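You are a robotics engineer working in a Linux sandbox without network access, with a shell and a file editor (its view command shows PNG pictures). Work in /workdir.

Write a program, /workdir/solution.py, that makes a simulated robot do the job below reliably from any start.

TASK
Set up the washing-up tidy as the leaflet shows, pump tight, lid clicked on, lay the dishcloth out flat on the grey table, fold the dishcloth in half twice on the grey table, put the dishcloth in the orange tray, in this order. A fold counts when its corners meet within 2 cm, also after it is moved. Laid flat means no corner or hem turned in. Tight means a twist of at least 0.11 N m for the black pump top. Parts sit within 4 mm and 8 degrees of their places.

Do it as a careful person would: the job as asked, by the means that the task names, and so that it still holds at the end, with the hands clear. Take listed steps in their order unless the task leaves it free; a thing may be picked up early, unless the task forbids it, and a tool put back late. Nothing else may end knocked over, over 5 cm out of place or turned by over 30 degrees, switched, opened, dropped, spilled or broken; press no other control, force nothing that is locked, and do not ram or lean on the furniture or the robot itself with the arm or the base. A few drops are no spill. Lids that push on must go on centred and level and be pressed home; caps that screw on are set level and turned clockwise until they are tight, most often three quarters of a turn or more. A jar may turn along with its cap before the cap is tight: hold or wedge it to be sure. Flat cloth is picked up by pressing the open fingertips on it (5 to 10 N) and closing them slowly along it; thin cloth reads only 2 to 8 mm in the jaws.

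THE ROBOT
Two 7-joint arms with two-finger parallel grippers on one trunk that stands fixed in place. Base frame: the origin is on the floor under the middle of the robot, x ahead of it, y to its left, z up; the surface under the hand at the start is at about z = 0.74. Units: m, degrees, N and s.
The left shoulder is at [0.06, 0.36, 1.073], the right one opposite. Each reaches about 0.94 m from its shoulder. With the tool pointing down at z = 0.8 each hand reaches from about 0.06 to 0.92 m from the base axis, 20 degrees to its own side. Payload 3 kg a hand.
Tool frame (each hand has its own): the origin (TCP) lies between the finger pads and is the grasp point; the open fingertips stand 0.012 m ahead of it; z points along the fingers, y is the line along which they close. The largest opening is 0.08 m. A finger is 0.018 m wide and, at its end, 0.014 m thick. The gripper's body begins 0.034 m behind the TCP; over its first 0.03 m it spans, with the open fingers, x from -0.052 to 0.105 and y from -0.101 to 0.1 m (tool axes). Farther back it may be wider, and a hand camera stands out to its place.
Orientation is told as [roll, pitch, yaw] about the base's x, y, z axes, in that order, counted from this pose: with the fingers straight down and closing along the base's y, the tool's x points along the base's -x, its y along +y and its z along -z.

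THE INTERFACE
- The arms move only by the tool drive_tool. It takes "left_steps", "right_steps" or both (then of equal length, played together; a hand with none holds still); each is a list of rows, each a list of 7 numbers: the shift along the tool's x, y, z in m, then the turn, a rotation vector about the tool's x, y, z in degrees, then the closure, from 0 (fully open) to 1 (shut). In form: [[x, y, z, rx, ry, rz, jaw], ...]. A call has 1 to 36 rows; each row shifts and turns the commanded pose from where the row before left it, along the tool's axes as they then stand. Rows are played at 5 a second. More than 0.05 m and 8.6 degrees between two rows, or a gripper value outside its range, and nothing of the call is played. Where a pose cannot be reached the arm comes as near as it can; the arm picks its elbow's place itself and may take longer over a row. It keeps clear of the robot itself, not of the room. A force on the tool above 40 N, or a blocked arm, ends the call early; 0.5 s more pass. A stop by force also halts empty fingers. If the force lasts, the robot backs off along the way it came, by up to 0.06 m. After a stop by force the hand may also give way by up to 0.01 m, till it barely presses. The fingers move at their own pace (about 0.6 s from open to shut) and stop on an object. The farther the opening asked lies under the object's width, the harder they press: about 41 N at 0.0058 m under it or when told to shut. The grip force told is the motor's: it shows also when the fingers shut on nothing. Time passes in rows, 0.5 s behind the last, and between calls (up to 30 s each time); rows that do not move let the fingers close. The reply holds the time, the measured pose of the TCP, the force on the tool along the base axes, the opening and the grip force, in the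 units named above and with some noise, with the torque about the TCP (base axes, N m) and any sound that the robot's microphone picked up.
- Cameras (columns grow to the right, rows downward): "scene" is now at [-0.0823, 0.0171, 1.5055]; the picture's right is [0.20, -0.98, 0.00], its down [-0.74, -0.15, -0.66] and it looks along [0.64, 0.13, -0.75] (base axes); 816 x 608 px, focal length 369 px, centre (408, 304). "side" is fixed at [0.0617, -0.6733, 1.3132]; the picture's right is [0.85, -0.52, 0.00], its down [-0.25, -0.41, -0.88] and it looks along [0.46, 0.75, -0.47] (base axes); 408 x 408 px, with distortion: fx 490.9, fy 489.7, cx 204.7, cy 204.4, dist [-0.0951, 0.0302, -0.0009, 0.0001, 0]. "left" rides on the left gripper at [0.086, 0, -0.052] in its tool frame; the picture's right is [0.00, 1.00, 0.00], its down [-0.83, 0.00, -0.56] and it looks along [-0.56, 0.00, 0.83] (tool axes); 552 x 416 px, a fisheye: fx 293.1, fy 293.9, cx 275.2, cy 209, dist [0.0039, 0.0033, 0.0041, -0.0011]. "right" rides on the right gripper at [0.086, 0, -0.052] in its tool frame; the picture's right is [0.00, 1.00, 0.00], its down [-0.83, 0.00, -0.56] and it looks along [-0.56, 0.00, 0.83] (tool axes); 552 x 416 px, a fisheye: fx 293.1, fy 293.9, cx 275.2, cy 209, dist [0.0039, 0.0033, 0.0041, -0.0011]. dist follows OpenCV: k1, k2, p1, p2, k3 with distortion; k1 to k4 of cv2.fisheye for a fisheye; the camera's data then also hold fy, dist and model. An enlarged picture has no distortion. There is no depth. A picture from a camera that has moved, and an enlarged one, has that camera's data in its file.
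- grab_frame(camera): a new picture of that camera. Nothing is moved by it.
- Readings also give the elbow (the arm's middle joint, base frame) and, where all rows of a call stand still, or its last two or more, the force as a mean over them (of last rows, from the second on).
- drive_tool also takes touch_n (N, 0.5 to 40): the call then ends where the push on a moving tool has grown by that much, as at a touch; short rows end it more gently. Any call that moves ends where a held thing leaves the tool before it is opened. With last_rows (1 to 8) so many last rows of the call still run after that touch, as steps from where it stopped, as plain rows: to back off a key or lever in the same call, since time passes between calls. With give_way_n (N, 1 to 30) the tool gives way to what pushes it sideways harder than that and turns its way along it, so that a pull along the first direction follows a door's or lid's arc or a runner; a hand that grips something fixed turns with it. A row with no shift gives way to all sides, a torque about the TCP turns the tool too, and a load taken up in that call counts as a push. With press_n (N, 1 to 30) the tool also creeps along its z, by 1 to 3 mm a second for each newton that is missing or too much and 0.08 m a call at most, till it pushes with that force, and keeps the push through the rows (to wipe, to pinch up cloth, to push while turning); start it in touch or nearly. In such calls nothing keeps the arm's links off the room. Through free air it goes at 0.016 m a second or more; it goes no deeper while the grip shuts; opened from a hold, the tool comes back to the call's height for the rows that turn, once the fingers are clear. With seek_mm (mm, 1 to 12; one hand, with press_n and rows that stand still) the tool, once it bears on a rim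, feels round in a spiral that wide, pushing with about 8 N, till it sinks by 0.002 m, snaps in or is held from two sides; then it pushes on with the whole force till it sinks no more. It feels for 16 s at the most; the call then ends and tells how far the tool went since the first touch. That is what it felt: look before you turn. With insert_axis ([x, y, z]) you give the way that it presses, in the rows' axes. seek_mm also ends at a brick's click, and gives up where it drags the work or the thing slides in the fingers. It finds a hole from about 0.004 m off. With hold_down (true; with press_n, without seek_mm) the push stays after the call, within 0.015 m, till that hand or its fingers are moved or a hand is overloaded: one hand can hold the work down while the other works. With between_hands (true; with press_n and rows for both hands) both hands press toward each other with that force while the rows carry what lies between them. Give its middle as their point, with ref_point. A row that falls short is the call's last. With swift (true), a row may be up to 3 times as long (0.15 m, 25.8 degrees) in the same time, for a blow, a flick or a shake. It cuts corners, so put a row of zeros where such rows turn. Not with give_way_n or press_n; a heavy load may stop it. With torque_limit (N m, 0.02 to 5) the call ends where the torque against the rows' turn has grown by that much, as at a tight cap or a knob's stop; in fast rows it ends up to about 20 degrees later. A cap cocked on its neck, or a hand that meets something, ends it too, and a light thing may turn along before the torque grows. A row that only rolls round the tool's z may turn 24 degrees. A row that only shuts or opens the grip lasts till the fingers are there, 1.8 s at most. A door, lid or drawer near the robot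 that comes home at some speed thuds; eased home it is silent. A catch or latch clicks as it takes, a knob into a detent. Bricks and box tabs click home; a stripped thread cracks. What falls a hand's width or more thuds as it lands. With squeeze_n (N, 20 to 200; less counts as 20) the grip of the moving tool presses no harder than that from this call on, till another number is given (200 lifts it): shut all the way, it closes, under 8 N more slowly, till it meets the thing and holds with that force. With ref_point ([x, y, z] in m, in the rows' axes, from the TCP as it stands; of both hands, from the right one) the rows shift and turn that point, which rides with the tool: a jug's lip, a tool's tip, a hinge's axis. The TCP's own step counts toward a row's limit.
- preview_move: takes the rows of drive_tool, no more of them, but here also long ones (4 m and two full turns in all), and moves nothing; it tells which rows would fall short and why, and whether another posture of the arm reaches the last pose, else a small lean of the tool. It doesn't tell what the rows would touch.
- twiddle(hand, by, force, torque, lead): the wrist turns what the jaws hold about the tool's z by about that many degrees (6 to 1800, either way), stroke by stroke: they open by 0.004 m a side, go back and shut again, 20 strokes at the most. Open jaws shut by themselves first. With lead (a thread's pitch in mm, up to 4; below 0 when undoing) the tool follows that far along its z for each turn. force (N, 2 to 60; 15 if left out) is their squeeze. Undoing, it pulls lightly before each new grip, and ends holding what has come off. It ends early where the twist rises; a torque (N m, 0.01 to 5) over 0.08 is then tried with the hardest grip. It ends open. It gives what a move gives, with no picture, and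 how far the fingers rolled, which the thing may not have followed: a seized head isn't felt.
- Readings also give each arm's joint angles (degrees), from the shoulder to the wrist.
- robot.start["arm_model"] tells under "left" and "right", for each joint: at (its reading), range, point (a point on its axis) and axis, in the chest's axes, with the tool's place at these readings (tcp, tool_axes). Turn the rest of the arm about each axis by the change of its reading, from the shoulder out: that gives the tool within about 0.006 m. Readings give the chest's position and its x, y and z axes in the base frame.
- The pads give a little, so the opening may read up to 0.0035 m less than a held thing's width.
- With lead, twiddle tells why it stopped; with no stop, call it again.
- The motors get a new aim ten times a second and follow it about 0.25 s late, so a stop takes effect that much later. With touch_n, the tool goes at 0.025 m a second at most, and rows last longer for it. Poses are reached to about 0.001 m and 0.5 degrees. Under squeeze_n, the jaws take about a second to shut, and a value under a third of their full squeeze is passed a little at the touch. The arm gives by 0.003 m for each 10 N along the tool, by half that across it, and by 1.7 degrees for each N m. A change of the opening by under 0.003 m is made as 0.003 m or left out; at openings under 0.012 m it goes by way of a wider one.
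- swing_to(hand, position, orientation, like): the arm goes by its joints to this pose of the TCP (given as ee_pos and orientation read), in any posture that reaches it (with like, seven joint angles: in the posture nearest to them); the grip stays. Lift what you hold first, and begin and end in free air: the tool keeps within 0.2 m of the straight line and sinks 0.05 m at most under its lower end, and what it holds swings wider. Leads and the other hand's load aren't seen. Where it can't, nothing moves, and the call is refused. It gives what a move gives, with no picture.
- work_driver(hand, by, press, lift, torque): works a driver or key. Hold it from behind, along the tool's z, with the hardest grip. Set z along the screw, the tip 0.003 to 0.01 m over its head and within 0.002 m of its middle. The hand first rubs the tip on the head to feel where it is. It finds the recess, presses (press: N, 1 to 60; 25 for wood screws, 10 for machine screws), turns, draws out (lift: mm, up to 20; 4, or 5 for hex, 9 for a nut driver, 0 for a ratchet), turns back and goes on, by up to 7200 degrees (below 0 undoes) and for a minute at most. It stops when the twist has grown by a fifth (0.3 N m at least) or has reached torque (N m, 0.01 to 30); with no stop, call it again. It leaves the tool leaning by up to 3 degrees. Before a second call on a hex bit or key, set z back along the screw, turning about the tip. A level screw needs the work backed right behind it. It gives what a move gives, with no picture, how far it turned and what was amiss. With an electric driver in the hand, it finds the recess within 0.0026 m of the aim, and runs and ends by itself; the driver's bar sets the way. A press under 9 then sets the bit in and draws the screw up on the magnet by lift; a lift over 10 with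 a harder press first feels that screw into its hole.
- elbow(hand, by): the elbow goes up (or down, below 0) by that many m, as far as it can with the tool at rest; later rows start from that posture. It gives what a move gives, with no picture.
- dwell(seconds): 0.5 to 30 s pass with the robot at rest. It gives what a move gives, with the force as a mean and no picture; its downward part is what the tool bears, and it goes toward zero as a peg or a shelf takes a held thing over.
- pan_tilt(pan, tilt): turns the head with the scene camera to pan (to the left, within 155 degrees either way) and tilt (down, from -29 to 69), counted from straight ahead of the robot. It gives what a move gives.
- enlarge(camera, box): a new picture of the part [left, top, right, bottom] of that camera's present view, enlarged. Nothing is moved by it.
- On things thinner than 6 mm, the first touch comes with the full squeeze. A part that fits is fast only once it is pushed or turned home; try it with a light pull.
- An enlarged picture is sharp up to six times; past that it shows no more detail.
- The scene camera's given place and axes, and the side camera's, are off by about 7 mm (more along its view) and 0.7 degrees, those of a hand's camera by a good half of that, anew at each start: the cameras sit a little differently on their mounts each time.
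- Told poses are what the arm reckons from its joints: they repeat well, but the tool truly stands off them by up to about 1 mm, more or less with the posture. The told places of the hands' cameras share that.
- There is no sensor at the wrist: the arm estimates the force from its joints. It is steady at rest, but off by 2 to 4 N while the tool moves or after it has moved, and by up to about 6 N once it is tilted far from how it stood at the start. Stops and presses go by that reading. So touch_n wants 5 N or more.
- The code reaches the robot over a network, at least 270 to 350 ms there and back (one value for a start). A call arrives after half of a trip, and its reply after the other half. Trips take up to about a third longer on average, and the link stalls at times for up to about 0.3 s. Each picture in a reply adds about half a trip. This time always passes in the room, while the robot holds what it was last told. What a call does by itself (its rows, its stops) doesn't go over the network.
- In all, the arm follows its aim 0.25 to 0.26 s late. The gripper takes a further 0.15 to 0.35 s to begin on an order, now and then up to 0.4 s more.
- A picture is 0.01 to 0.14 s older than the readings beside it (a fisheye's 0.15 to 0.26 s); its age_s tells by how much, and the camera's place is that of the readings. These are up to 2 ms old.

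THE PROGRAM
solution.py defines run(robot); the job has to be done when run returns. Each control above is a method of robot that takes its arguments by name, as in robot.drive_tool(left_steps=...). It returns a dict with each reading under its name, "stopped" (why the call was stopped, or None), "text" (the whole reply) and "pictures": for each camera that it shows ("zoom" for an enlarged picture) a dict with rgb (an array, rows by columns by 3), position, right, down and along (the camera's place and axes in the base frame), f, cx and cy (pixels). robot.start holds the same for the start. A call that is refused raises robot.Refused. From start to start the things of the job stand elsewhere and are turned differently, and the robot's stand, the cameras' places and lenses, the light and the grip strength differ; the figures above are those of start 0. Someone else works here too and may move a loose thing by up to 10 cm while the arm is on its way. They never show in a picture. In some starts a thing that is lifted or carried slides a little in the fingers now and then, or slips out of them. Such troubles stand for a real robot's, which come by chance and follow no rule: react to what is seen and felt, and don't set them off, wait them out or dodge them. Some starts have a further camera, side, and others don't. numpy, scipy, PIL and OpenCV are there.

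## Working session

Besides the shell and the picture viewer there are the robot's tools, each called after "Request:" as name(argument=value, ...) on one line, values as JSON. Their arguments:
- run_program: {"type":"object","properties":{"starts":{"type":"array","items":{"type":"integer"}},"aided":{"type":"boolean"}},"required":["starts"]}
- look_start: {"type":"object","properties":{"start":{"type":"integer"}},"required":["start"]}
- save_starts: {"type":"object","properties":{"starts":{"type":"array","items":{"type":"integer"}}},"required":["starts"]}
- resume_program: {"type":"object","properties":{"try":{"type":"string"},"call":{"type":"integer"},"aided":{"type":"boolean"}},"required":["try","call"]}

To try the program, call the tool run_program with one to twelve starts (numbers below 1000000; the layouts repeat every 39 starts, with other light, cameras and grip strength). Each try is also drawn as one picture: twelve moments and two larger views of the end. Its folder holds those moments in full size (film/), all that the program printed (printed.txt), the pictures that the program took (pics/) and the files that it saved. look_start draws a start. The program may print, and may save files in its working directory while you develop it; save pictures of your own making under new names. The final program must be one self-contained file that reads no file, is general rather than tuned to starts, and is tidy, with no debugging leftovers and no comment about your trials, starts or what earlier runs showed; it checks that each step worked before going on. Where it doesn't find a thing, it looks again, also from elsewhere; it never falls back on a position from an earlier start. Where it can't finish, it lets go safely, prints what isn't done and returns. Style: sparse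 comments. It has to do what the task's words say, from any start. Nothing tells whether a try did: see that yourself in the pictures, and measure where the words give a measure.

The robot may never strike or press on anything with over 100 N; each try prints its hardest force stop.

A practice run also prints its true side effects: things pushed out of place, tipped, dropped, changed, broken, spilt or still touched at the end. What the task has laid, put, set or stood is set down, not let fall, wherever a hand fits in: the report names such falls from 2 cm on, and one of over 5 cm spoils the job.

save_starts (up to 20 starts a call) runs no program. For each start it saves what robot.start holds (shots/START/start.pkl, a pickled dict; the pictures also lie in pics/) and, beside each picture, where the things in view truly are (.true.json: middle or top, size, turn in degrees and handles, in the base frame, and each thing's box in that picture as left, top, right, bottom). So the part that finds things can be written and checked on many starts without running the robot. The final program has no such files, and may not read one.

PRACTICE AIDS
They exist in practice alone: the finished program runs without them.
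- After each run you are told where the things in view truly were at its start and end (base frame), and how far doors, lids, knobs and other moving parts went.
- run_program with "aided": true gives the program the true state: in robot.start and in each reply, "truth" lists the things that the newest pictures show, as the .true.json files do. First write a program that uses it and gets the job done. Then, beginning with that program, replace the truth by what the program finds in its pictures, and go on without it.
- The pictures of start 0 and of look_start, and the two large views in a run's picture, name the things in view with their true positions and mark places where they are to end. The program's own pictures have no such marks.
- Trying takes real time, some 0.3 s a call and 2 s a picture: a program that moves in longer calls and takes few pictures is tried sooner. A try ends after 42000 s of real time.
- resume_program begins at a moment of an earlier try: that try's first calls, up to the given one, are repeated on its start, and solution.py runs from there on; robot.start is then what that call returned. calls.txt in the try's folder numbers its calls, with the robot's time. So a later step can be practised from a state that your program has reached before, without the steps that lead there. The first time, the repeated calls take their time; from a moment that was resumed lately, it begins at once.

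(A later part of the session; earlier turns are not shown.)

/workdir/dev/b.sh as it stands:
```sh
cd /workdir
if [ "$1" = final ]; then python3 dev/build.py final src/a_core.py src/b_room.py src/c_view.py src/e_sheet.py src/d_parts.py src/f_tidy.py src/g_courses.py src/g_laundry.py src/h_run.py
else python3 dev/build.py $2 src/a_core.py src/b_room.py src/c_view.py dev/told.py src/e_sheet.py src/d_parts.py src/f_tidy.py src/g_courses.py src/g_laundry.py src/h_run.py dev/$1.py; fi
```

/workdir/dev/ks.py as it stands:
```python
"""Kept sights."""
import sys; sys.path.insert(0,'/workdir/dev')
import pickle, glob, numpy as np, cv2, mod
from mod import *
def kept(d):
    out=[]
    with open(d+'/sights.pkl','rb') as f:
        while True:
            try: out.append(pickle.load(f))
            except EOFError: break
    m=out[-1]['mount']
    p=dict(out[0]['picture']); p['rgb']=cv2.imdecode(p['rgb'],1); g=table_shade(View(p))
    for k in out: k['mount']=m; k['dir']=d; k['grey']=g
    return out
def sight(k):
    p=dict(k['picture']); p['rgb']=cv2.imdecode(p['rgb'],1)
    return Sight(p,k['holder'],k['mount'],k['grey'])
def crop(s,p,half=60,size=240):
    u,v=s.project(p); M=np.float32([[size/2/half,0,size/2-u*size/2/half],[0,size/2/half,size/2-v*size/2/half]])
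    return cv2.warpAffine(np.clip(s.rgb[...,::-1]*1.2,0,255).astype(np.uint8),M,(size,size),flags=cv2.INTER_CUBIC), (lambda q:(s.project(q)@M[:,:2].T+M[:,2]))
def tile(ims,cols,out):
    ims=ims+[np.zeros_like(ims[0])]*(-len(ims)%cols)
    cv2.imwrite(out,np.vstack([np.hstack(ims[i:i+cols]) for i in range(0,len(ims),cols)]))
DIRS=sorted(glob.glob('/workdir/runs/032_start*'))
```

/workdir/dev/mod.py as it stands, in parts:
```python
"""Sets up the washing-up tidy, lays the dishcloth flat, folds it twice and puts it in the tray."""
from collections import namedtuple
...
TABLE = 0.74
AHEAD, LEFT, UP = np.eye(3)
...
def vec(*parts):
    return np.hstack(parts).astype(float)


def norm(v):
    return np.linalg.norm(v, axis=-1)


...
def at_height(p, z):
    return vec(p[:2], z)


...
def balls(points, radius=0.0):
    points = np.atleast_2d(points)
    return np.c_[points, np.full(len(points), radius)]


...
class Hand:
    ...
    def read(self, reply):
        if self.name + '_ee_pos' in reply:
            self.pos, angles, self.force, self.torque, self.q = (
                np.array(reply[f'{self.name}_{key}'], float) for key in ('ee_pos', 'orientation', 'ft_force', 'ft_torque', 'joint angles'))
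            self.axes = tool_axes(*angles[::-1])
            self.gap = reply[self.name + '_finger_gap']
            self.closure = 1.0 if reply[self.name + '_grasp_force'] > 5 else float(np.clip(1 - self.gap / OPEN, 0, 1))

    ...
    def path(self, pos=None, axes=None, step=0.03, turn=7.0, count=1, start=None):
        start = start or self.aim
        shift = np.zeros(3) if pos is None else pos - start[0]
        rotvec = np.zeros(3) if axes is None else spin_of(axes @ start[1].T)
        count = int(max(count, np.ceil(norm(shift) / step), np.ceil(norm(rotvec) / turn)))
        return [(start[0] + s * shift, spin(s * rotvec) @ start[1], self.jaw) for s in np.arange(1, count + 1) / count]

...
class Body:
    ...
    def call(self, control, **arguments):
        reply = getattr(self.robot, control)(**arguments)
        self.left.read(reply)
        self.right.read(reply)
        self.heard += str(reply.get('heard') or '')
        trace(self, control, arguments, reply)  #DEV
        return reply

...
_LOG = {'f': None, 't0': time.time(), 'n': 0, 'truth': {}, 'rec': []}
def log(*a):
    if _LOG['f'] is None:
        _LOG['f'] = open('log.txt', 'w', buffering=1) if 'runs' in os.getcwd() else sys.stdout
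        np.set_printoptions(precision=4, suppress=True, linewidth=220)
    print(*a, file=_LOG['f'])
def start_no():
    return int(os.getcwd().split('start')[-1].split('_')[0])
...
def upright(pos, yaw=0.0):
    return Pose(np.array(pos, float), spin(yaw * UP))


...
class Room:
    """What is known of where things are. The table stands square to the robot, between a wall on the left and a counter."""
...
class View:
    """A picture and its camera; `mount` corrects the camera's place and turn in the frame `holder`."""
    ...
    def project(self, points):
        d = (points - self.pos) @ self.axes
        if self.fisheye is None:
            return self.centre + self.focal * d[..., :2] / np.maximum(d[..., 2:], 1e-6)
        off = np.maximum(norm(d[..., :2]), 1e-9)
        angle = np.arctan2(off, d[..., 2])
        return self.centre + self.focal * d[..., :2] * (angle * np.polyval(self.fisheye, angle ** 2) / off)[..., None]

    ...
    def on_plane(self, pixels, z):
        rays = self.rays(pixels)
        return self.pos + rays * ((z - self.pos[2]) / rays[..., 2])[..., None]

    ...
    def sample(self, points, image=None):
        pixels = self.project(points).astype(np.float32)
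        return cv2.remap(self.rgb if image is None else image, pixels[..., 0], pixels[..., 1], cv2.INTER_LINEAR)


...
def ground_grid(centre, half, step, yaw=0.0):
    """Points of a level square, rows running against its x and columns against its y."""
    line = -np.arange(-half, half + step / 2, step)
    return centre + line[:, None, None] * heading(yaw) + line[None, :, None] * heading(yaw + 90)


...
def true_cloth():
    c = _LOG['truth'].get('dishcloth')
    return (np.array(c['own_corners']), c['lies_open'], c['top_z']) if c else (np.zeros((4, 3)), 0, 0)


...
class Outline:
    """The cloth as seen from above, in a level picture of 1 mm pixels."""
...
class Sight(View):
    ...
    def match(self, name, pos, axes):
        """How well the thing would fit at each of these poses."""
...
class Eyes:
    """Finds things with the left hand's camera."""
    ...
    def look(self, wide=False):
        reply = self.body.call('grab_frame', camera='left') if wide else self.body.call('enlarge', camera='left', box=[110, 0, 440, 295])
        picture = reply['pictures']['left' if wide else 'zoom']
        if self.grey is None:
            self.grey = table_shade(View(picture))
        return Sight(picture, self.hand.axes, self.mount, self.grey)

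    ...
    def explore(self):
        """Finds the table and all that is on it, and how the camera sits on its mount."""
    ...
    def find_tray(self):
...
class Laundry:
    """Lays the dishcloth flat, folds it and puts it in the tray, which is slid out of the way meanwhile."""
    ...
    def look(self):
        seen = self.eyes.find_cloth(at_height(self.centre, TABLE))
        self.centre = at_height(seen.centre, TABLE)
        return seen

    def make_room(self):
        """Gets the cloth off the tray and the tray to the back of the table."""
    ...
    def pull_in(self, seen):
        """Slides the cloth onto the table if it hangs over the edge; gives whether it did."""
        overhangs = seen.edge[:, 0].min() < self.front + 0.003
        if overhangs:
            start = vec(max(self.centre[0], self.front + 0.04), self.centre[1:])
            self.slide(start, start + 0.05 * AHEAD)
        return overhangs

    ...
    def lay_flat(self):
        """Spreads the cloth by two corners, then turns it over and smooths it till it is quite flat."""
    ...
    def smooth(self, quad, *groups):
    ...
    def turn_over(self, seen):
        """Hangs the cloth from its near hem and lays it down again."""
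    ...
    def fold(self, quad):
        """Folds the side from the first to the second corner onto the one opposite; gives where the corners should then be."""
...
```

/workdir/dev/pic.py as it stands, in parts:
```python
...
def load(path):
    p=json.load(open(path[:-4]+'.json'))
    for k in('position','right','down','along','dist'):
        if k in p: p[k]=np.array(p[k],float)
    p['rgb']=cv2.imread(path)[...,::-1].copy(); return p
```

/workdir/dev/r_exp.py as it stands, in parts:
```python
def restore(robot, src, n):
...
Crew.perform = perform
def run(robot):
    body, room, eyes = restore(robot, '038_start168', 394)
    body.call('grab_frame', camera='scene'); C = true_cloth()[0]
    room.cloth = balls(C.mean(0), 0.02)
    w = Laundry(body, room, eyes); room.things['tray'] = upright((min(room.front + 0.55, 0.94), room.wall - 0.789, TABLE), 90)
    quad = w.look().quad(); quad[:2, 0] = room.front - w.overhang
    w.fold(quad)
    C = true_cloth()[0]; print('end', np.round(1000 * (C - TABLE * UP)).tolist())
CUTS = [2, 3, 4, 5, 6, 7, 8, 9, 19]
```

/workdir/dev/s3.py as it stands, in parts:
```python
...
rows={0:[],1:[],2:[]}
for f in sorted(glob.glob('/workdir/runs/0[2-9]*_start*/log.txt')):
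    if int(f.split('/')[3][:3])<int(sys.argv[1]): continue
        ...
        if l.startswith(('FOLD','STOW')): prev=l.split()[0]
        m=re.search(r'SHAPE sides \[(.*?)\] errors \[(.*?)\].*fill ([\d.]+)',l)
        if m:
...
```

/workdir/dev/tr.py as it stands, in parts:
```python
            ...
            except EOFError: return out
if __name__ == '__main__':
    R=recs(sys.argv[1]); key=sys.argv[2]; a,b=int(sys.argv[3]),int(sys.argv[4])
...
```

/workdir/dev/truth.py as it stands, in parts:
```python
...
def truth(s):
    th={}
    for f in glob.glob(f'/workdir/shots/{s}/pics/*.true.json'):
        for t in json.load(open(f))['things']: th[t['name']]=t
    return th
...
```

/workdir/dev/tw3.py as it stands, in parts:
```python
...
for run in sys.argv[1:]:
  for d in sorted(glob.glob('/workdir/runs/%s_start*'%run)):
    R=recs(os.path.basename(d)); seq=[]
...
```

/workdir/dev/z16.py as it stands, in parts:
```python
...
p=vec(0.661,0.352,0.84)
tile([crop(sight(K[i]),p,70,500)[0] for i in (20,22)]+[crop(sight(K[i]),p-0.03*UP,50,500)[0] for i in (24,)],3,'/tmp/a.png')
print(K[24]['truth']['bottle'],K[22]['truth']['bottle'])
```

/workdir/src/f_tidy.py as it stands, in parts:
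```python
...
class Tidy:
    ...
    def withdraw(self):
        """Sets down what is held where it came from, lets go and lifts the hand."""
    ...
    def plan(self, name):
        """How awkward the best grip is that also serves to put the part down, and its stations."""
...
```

```bash
cd /workdir/dev; cat > folds.py <<'E'
"""Sights taken for check_shape, with the truth."""
from ks import *
import re,os
def shapes(runs):
    out=[]
    for r in runs:
        for d in sorted(glob.glob('/workdir/runs/%s_start*'%r)):
            if not os.path.exists(d+'/sights.pkl'): continue
            K={k['n']:k for k in kept(d)}; n=0; prev=None
            for l in open(d+'/log.txt'):
                m=re.match(r'\s+#(\d+) ',l)
                if m: n=int(m.group(1))
                if l.startswith(('FOLD','STOW')): prev=l.split()[0]
                m=re.search(r'SHAPE sides \[(.*?)\] errors \[(.*?)\]',l)
                if m:
                    s,e=(np.array(x.split(),float) for x in m.groups()); k=K[n]
                    k['stage']=2 if prev=='STOW' else 0 if s.max()>230 else 1; k['errors']=e; k['name']=d.split('/')[-1].replace('start','')
                    k['C']=np.array(k['truth']['dishcloth']['own_corners']); D=norm(k['C'][:,None]-k['C'])*1000
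                    k['gap']=D.max() if k['stage'] else max(sorted([D[0,1],D[1,2],D[2,3],D[3,0]])[:2])
                    out.append(k)
    return out
def view(k):
    p=dict(k['picture']); p['rgb']=cv2.imdecode(p['rgb'],1); return View(p,k['holder'],k['mount'])
if __name__=='__main__':
    S=shapes(sys.argv[1:]); pickle.dump(S,open('/tmp/shapes.pkl','wb')); print(len(S))
E
python3 folds.py 035 038; cat > f1.py <<'E'
from folds import *
S=pickle.load(open('/tmp/shapes.pkl','rb')); ims=[]
for st in (0,1):
  ks=sorted([k for k in S if k['stage']==st],key=lambda k:-k['gap'])[:5]
  for k in ks:
    v=view(k); c=at_height(k['C'].mean(0),TABLE+0.003); o=Outline(v,c); g=ground_grid(o.centre,0.16,0.0008)
    im=np.clip(v.sample(g)[...,::-1]*1.4,0,255).astype(np.uint8)[:400,:400].copy()
    for q in k['C']:
        p=v.on_plane(v.project(q),TABLE+0.003); cv2.circle(im,(int((g[0,0,1]-p[1])/0.0008),int((g[0,0,0]-p[0])/0.0008)),2,(0,0,255),-1)
    cv2.putText(im,'%s %.0f'%(k['name'],k['gap']),(5,20),0,0.6,(0,255,255),2); ims.append(im)
tile(ims,5,'/tmp/a.png')
E
python3 f1.py
```

```text
66
```

View /tmp/a.png

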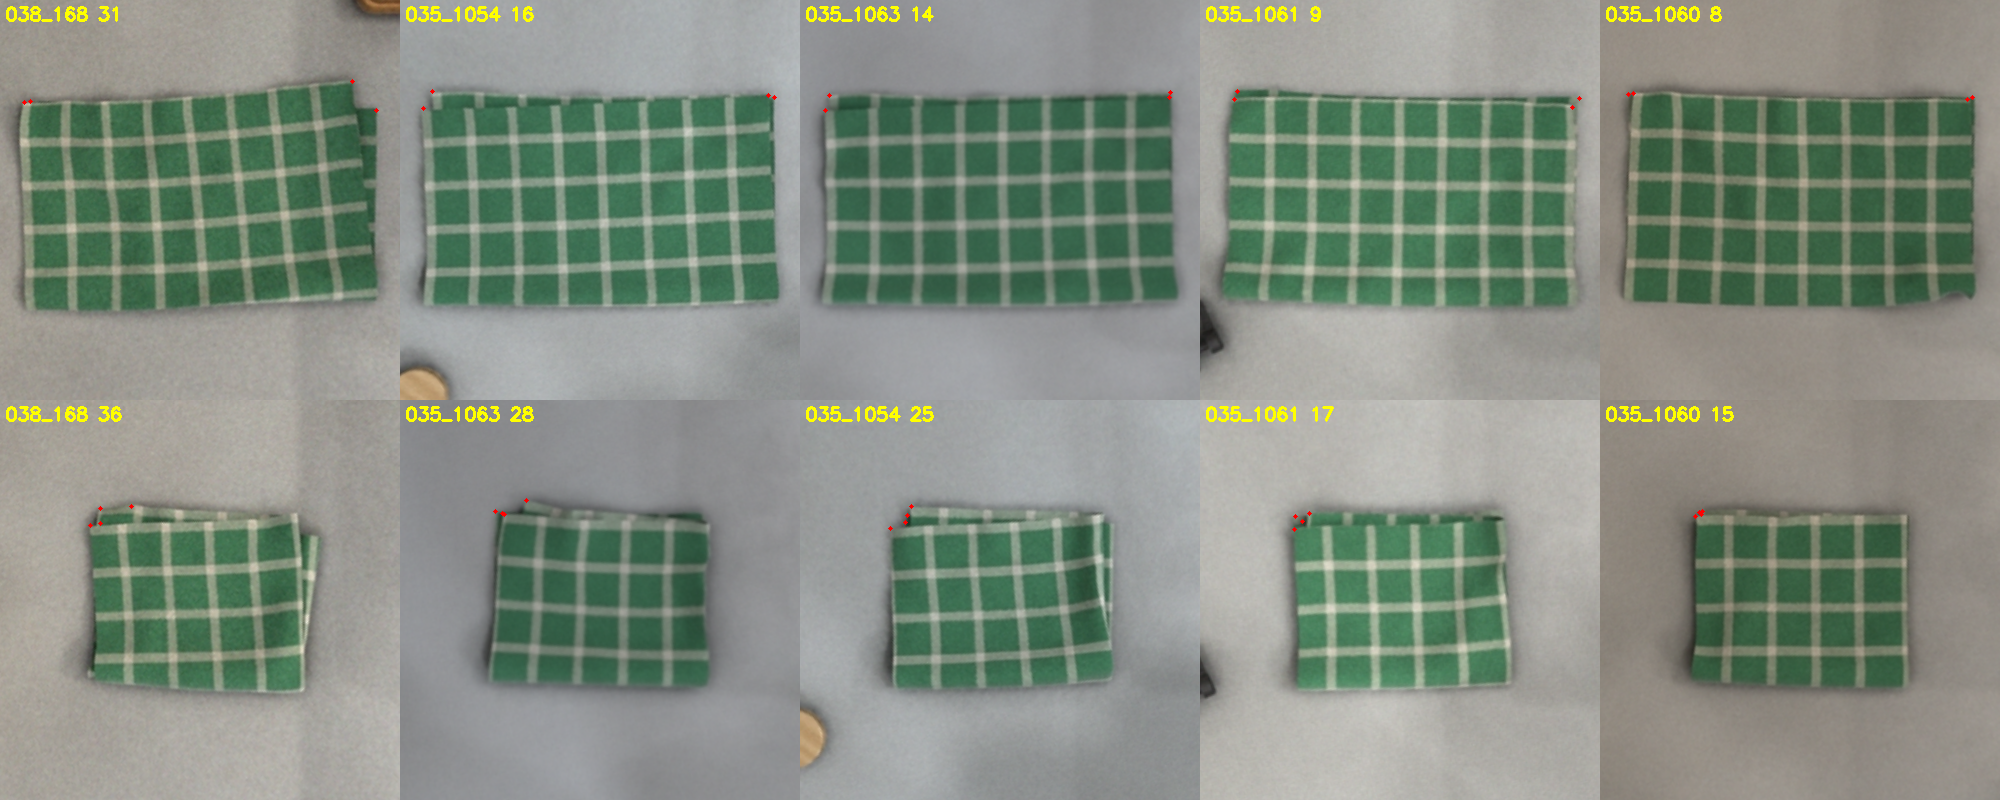

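```bash
cd /workdir; for d in 035_start1063 035_start1054 030_start88 030_start93; do echo $d; awk '/^FOLD/{f++} f==1' runs/$d/log.txt | grep -E "CLOTH|offer off|PLAN both|drive\[(3|4|5|6|7|8|9|1[0-9]|3[0-9])\].*R\[|HELD|SMOOTH|short" | tail -12 | sed -E 's/ (F|T)\[[^]]*\]//g' | cut -c1-210; done
```

```text
035_start1063
SMOOTH
   offer off [38.9 34.5] y 6 true - seen [[1.0, -1.0, 4.0], [1.0, -1.0, 2.0]]
CLOTH 9 share 1.00 open 0.97 top 10 (605  130  2) (608 -143  1) (273 -147 -3) (277  128 -8) | 273 335 275 328 max 432 
   offer off [0. 0.] y 3 true - seen [[6.0, -4.0, -8.0], [2.0, -1.0, -3.0]]
   PLAN both 6.5 (-90, (0, -11), 25) (90, (0, 11), 25) apart 0.030
  #114 t297.0 drive[5]  L[0.2883,0.087,0.7968] o[35.0,0.2,-89.9] g0.0784 R[0.2883,-0.1008,0.7972] o[-35.1,-0.2,90.0] g0.0784  
  #115 t300.8 drive[7] {'touch_n': 10} L[0.3113,0.0871,0.745] o[34.9,0.2,-89.9] g0.0784 R[0.3111,-0.1012,0.7448] o[-35.0,-0.1,90.0] g0.0784  
  #116 t304.6 drive[15]  L[0.286,0.0869,0.7641] o[34.9,0.1,-89.9] g0.0019 R[0.2866,-0.1007,0.7638] o[-35.1,-0.1,90.0] g0.0019  
   HELD [0.0019, 0.0019]
  #117 t312.9 drive[35]  L[0.6265,0.111,0.848] o[-7.5,-10.9,-88.5] g0.0218 R[0.6271,-0.1214,0.8481] o[7.5,-10.9,88.5] g0.0218  
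SMOOTH
CLOTH 10 share 0.52 open 0.51 top 14 (606  130  2) (609 -143  1) (604 -142  3) (593  132  7) | 273 5 274 14 max 276 
035_start1054
CLOTH 10 share 1.00 open 0.97 top 21 (609  113  6) (605 -159  1) (273 -159 -4) (281  119  0) | 272 332 278 328 max 432 
   offer off [0. 0.] y -0 true - seen [[10.0, 7.0, 0.0], [2.0, 3.0, -4.0]]
   PLAN both 6.9 (-90, (0, -11), 25) (90, (0, 0), 25) apart 0.031
  #114 t312.9 drive[5]  L[0.2881,0.0868,0.797] o[34.9,-0.1,-89.9] g0.0781 R[0.2877,-0.1376,0.7971] o[-35.0,-0.2,89.9] g0.0783  
  #115 t316.8 drive[7] {'touch_n': 10} L[0.3107,0.0879,0.7449] o[34.8,0.0,-90.0] g0.0781 R[0.3107,-0.1377,0.745] o[-34.9,-0.1,89.9] g0.0783  
  #116 t320.6 drive[15]  L[0.2856,0.0874,0.7634] o[34.9,-0.1,-90.0] g0.0020 R[0.2861,-0.1374,0.7634] o[-35.0,-0.2,89.9] g0.0020  
   HELD [0.002, 0.002]
  #117 t329.0 drive[35]  L[0.6279,0.1134,0.8489] o[-7.5,-11.1,-88.5] g0.0220 R[0.6262,-0.1551,0.8477] o[7.3,0.0,90.1] g0.0220  
SMOOTH
  #121 t336.7 drive[3]  R[0.5349,-0.0862,0.7921] o[0.0,-0.1,120.0] g0.0000  
  #122 t344.8 drive[36]  R[0.5991,0.1057,0.7556] o[0.0,-0.2,119.9] g0.0000  
CLOTH 11 share 0.52 open 0.51 top 15 (609  113  6) (605 -160  1) (606 -154  5) (596  122  2) | 273 7 276 16 max 282 
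030_start88
   offer off [39.2 32.7] y 4 true - seen [[0.0, -1.0, 5.0], [3.0, 3.0, 2.0]]
CLOTH 9 share 1.00 open 0.98 top 9 (606  130  2) (607 -142  1) (274 -146 -3) (275  126 -7) | 272 333 272 331 max 432 
   offer off [0. 0.] y 1 true - seen [[4.0, -4.0, -7.0], [3.0, 3.0, -3.0]]
   PLAN both 6.7 (-90, (0, -11), 25) (90, (0, 0), 25) apart 0.034
  #109 t291.0 drive[4]  L[0.2885,0.1049,0.7971] o[35.0,0.0,-90.0] g0.0778 R[0.2882,-0.124,0.7973] o[-35.2,-0.1,89.9] g0.0779  
  #110 t295.6 drive[7] {'touch_n': 10} L[0.3116,0.1052,0.7451] o[34.9,0.0,-90.0] g0.0778 R[0.3109,-0.1237,0.7455] o[-35.1,-0.1,89.9] g0.0779  
  #111 t299.5 drive[15]  L[0.2865,0.1051,0.7634] o[35.0,-0.1,-90.0] g0.0019 R[0.2861,-0.123,0.7635] o[-35.2,-0.2,89.8] g0.0019  
   HELD [0.0019, 0.0019]
  #112 t308.3 drive[35]  L[0.6255,0.1306,0.8472] o[-7.6,-11.0,-88.5] g0.0218 R[0.6252,-0.1404,0.8482] o[7.3,-0.1,90.1] g0.0218  
CLOTH 10 share 0.52 open 0.51 top 15 (606  130  2) (608 -143  1) (603 -139  3) (591  132 13) | 273 7 271 19 max 276 
030_start93
  #115 t296.2 drive[4]  R[0.4756,-0.0363,0.7736] o[0.1,0.2,89.9] g0.0704  
  #116 t298.2 drive[6]  R[0.4756,-0.0361,0.7532] o[0.1,0.1,89.9] g0.0704  
  #118 t302.4 drive[11]  R[0.4349,-0.0238,0.8076] o[0.0,0.1,90.3] g0.0704  
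CLOTH 10 share 1.01 open 0.98 top 9 (602  115  9) (605 -158  1) (271 -160  2) (274  114 -3) | 273 334 274 328 max 430 
   offer off [-0.  0.] y 1 true - seen [[3.0, 1.0, -3.0], [0.0, 2.0, 2.0]]
   PLAN both 8.2 (-90, (17, 6), 12) (90, (0, 11), 25) apart 0.040
  #126 t322.0 drive[5]  L[0.2886,0.0881,0.7968] o[36.5,13.8,-79.8] g0.0778 R[0.2877,-0.1365,0.7968] o[-35.1,-0.2,89.9] g0.0784  
  #127 t325.8 drive[7] {'touch_n': 10} L[0.3105,0.0887,0.745] o[36.4,13.8,-79.9] g0.0778 R[0.3106,-0.1372,0.7447] o[-34.9,-0.2,90.0] g0.0784  
  #128 t329.6 drive[15]  L[0.2861,0.0885,0.7636] o[36.4,13.7,-80.0] g0.0015 R[0.2854,-0.1373,0.7635] o[-35.0,-0.2,90.0] g0.0019  
   HELD [0.0015, 0.0019]
  #129 t338.0 drive[35]  L[0.6249,0.1122,0.8482] o[-3.4,6.0,-90.3] g0.0217 R[0.6239,-0.157,0.8484] o[7.6,-10.9,88.5] g0.0220  
CLOTH 11 share 0.51 open 0.50 top 24 (596  119  7) (604 -156  1) (603 -160  5) (609   91  7) | 275 6 251 31 max 279 
```

```bash
cd /workdir; cat > dev/s4.py <<'E'
import re,glob,sys,numpy as np
np.set_printoptions(suppress=True,linewidth=200,precision=2)
R=[]
for f in sorted(glob.glob('/workdir/runs/0[234][0-9]_start*/log.txt')):
    if f.split('/')[3][:3] not in sys.argv[1:]: continue
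    prev=None; held=False; kind=None; before=None
    for l in open(f):
        if l.startswith('edges'): front=1000*float(l.split()[1])
        if l.startswith(('FOLD','STOW')): kind=l[:4]; held=False; before=prev
        if l.startswith(('TROUBLE','TURN','SPREAD')): kind=None
        if 'PLAN both' in l: plan=list(map(int,re.findall(r'\), (\d+)\)',l)))
        if 'offer off' in l: off=np.array(re.search(r'off \[(.*?)\]',l).group(1).split(),float)
        if 'HELD' in l: held=True
        if l.startswith('CLOTH'):
            C=np.array([list(map(float,g.split())) for g in re.findall(r'\(([-\d ]+)\)',l)])
            if kind=='FOLD' and held:
                o=np.argsort(prev[:,0]); near,far=o[:2],o[2:]
                if np.ptp(prev[:,1])>100 and front>270:
                    near=near[np.argsort(-prev[near,1])]; far=far[np.argsort(-prev[far,1])]
                    for s in (0,1):
                        n,fa=near[s],far[s]; mat=np.hypot(front-prev[n,0],min(prev[n,2]-1,0)); farbased=front-(prev[fa,0]-np.linalg.norm(before[n]-before[fa]))
                        e=C[n]-C[fa]; R.append((e[0],e[1]*(1-2*s),mat-(19-off[s]),farbased-(19-off[s]),prev[n,2],(C[fa]-prev[fa])[0],plan[s],s,int(f.split('/')[3][9:-0 or None])))
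                kind=None
            prev=C
R=np.array(R); print(len(R),'ex ey_out material-assumed farbased-assumed z farmoved tilt side'); print(R.mean(0)[:8],R.std(0)[:8]); print(np.corrcoef(R[:,:8].T)[:2]); print(np.corrcoef(R[:,2],R[:,3])[0,1])
print(R[np.argsort(R[:,0])][[0,1,2,3,4,5,6,7,-4,-3,-2,-1]].round())
E
python3 dev/s4.py 030 031 035 038
```

```text
58 ex ey_out material-assumed farbased-assumed z farmoved tilt side
[-1.29 -1.36 -1.01 -0.75 -4.26  0.41 23.02  0.5 ] [5.29 5.19 2.49 2.47 4.6  2.33 5.67 0.5 ]
[[ 1.   -0.72  0.35  0.33 -0.04 -0.56 -0.26  0.19]
 [-0.72  1.   -0.16 -0.12  0.05  0.53  0.23 -0.12]]
0.7949049185269588
[[ -15.    2.   -2.   -1.   -7.    0.   25.    0.   88.]
 [ -13.    9.  -10.   -8.    0.    0.   25.    0. 1054.]
 [ -13.    2.   -3.   -1.   -8.    1.   25.    0. 1063.]
 [  -8.    1.   -6.   -3.   -1.    1.   12.    1.   90.]
 [  -7.    3.   -4.   -3.   -4.    2.   25.    0.  157.]
 [  -6.    2.   -3.   -3.    1.    2.   25.    0.  158.]
 [  -6.   -2.    2.    1.   -1.    3.   25.    1. 1057.]
 [  -5.    4.    0.    1.   -3.    1.   25.    1.   96.]
 [   5.   -2.    1.    1.  -10.    2.   25.    1.  161.]
 [   5.   -4.    3.    2.    0.    0.   25.    1.  119.]
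 [  13.  -28.   -3.   -3.   -3.   -6.   12.    0.   93.]
 [  23.  -20.    2.    3.   -7.   -9.   12.    1.  168.]]
```

```bash
cd /workdir; python3 - <<'E'
s=open('/workdir/dev/r_exp.py').read()
s=s[:s.index('def run(robot)')]
s+='''def run(robot):
    src, n, overhang, inset, *cuts = open('/workdir/dev/res.txt').read().split(); CUTS[:] = map(int, cuts)
    body, room, eyes = restore(robot, src, int(n))
    body.call('grab_frame', camera='scene'); C = true_cloth()[0]
    room.cloth = balls(C.mean(0), 0.02)
    w = Laundry(body, room, eyes); room.things['tray'] = upright((min(room.front + 0.55, 0.94), room.wall - 0.789, TABLE), 90)
    quad = w.look().quad(); quad[:2, 0] = quad[:1:-1, 0] - 0.3315
    w.overhang = float(overhang) / 1000; w.half_span = lambda hem: hem / 2 - float(inset) / 1000
    if overhang != '19': quad[:2, 0] -= 0.002
    w.fold(quad)
    w.look(); C = true_cloth()[0]; print('end', np.round(1000 * (C - TABLE * UP)).tolist())
CUTS = []
'''
open('/workdir/dev/r_exp.py','w').write(s)
E
sh dev/b.sh r_exp; echo "038_start168 394 19 42 6 7 9 15" > dev/res.txt; grep -B3 "^CLOTH 9 " runs/035_start1063/log.txt | cut -c1-60
```

```text
  #106 t279.5 drive[11]  L[0.4356,-0.0084,0.8085] o[0.0,-0.2
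  #107 t281.8 swing  L[0.478,0.033,1.1296] o[-0.1,21.7,45.0]
  #108 t-1.0 enlar {'camera': 'left', 'box': [110, 0, 440, 2
CLOTH 9 share 1.00 open 0.97 top 10 (605  130  2) (608 -143 
```

Request:
resume_program(try="038_start168", call=394, aided=true)

```text
start 168: the program ran to its end; ended at 935 s after 26 calls; force stops 0; side effects: none; picture: runs/043_start168/film.png
truly, at the start (base frame, m): tidy base middle [0.853, 0.324, 0.751], turned -102.0 degrees; brown soap bottle middle [0.731, 0.196, 0.789], turned -6.0 degrees; brush dish middle [0.604, 0.437, 0.754], turned -142.0 degrees; steel tin middle [0.695, 0.278, 0.777], turned 84.0 degrees; round pot brush middle [0.512, 0.339, 0.772], turned 118.0 degrees; black pump top middle [0.479, 0.454, 0.754], turned 133.0 degrees; wooden tin lid middle [0.7, 0.418, 0.748], turned 18.0 degrees; dishcloth middle [0.739, 0.025, 0.761], its own corners [[0.711, 0.038, 0.741], [0.708, -0.05, 0.765], [0.737, -0.059, 0.76], [0.767, 0.116, 0.745]], 20% lying open; grey table top [0.798, 0.09, 0.74], turned -90.0 degrees; tray top [0.66, -0.208, 0.744], turned -94.0 degrees; pump block middle [0.561, 0.242, 0.768], turned -108.0 degrees; orange tray middle [0.66, -0.208, 0.751], turned -94.0 degrees
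truly, at the end (base frame, m): tidy base middle [0.853, 0.324, 0.751], turned -102.0 degrees; brown soap bottle middle [0.867, 0.392, 0.795], turned -170.0 degrees; brush dish middle [0.855, 0.324, 0.76], turned 158.0 degrees; steel tin middle [0.84, 0.256, 0.783], turned 34.0 degrees; round pot brush middle [0.856, 0.324, 0.782], turned 9.0 degrees; black pump top middle [0.859, 0.393, 0.827], turned -99.0 degrees; wooden tin lid middle [0.84, 0.256, 0.823], turned -2.0 degrees; dishcloth middle [0.674, -0.017, 0.742], its own corners [[0.75, 0.116, 0.753], [0.757, -0.152, 0.746], [0.755, -0.155, 0.741], [0.755, 0.12, 0.743]], 50% lying open; grey table top [0.798, 0.09, 0.74], turned -90.0 degrees; tray top [0.94, -0.24, 0.744], turned -90.0 degrees
6 gap 77.7 [ 465. -121.   35.] (422 103 3) (431 -154 28) (754 -155 1) (751 119 4)
7 gap 59.8 [ 463. -121.   41.] (424 105 20) (440 -154 39) (754 -155 1) (751 119 4)
9 gap 1.8 [ 438. -121.   24.] (423 104 19) (433 -153 35) (754 -155 1) (751 119 4)
15 gap 1.8 [ 733. -116.   27.] (726 116 31) (739 -149 37) (755 -155 1) (755 120 4)
end [[750.0, 116.0, 13.0], [757.0, -152.0, 6.0], [755.0, -155.0, 1.0], [755.0, 120.0, 3.0]]
```

```bash
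cd /workdir; cat > dev/r_scoop.py <<'E'
def run(robot):
    n = start_no(); _LOG['cap'] = 2600
    body, room = Body(robot), Room(); eyes = Eyes(body, room); eyes.explore()
    w = Laundry(body, room, eyes); w.home = eyes.find_tray(); w.make_room(); w.lay_flat()
    variants = [(o, i) for i in (25, 38, 50) for o in (19, 15)] * 2
    np.random.default_rng(n).shuffle(variants)
    got = {}
    scoop, hem_courses = w.scoop, w.hem_courses
    def spy(plan, least):
        got['before'] = true_cloth()[0]; scoop(plan, least)
        body.call('grab_frame', camera='scene'); got['held'] = true_cloth()[0]; got['tcp'] = [h.pos for h in plan]; got['tags'] = [c.tag[2] for c in plan.values()]
    def spy2(hand, tip, goal, arc, care=0.0):
        got[hand.name] = tip, goal; return hem_courses(hand, tip, goal, arc, 0.1)
    w.scoop, w.hem_courses = spy, spy2
    seen = w.look()
    for overhang, inset in variants:
        try:
            if seen.share < 0.93: w.rounds = iter(range(20)); w.lay_flat(); seen = w.look()
            w.smooth(seen.quad(), (2, 1), (3, 0)); seen = w.look()
            w.overhang = overhang / 1000; w.half_span = lambda hem: hem / 2 - inset / 1000
            w.turn_over(seen); seen = w.look(); C = true_cloth()[0]; B = got['before']
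            near = np.argsort(B[:, 0])[:2]; near = near[np.argsort(-B[near, 1])]
            for s, (k, name) in enumerate(zip(near, ('left', 'right'))):
                tip, goal = got[name]; out = 1 - 2 * s
                log('SAMPLE', overhang, inset, s, got['tags'][s], *np.round(1000 * vec(C[k, 0] - goal[0], (C[k, 1] - B[k, 1]) * out, C[k, 2] - TABLE, room.front - B[k, 0], B[k, 2] - TABLE,
                    (got['held'][k, 1] - B[k, 1]) * out, got['held'][k, 2] - got['tcp'][s][2])).astype(int))
        except Trouble as t:
            log('MISS', overhang, inset, t); w.withdraw(); seen = w.look()
            if w.pull_in(seen): seen = w.look()
E
sh dev/b.sh r_scoop
```

```text
(no output)
```

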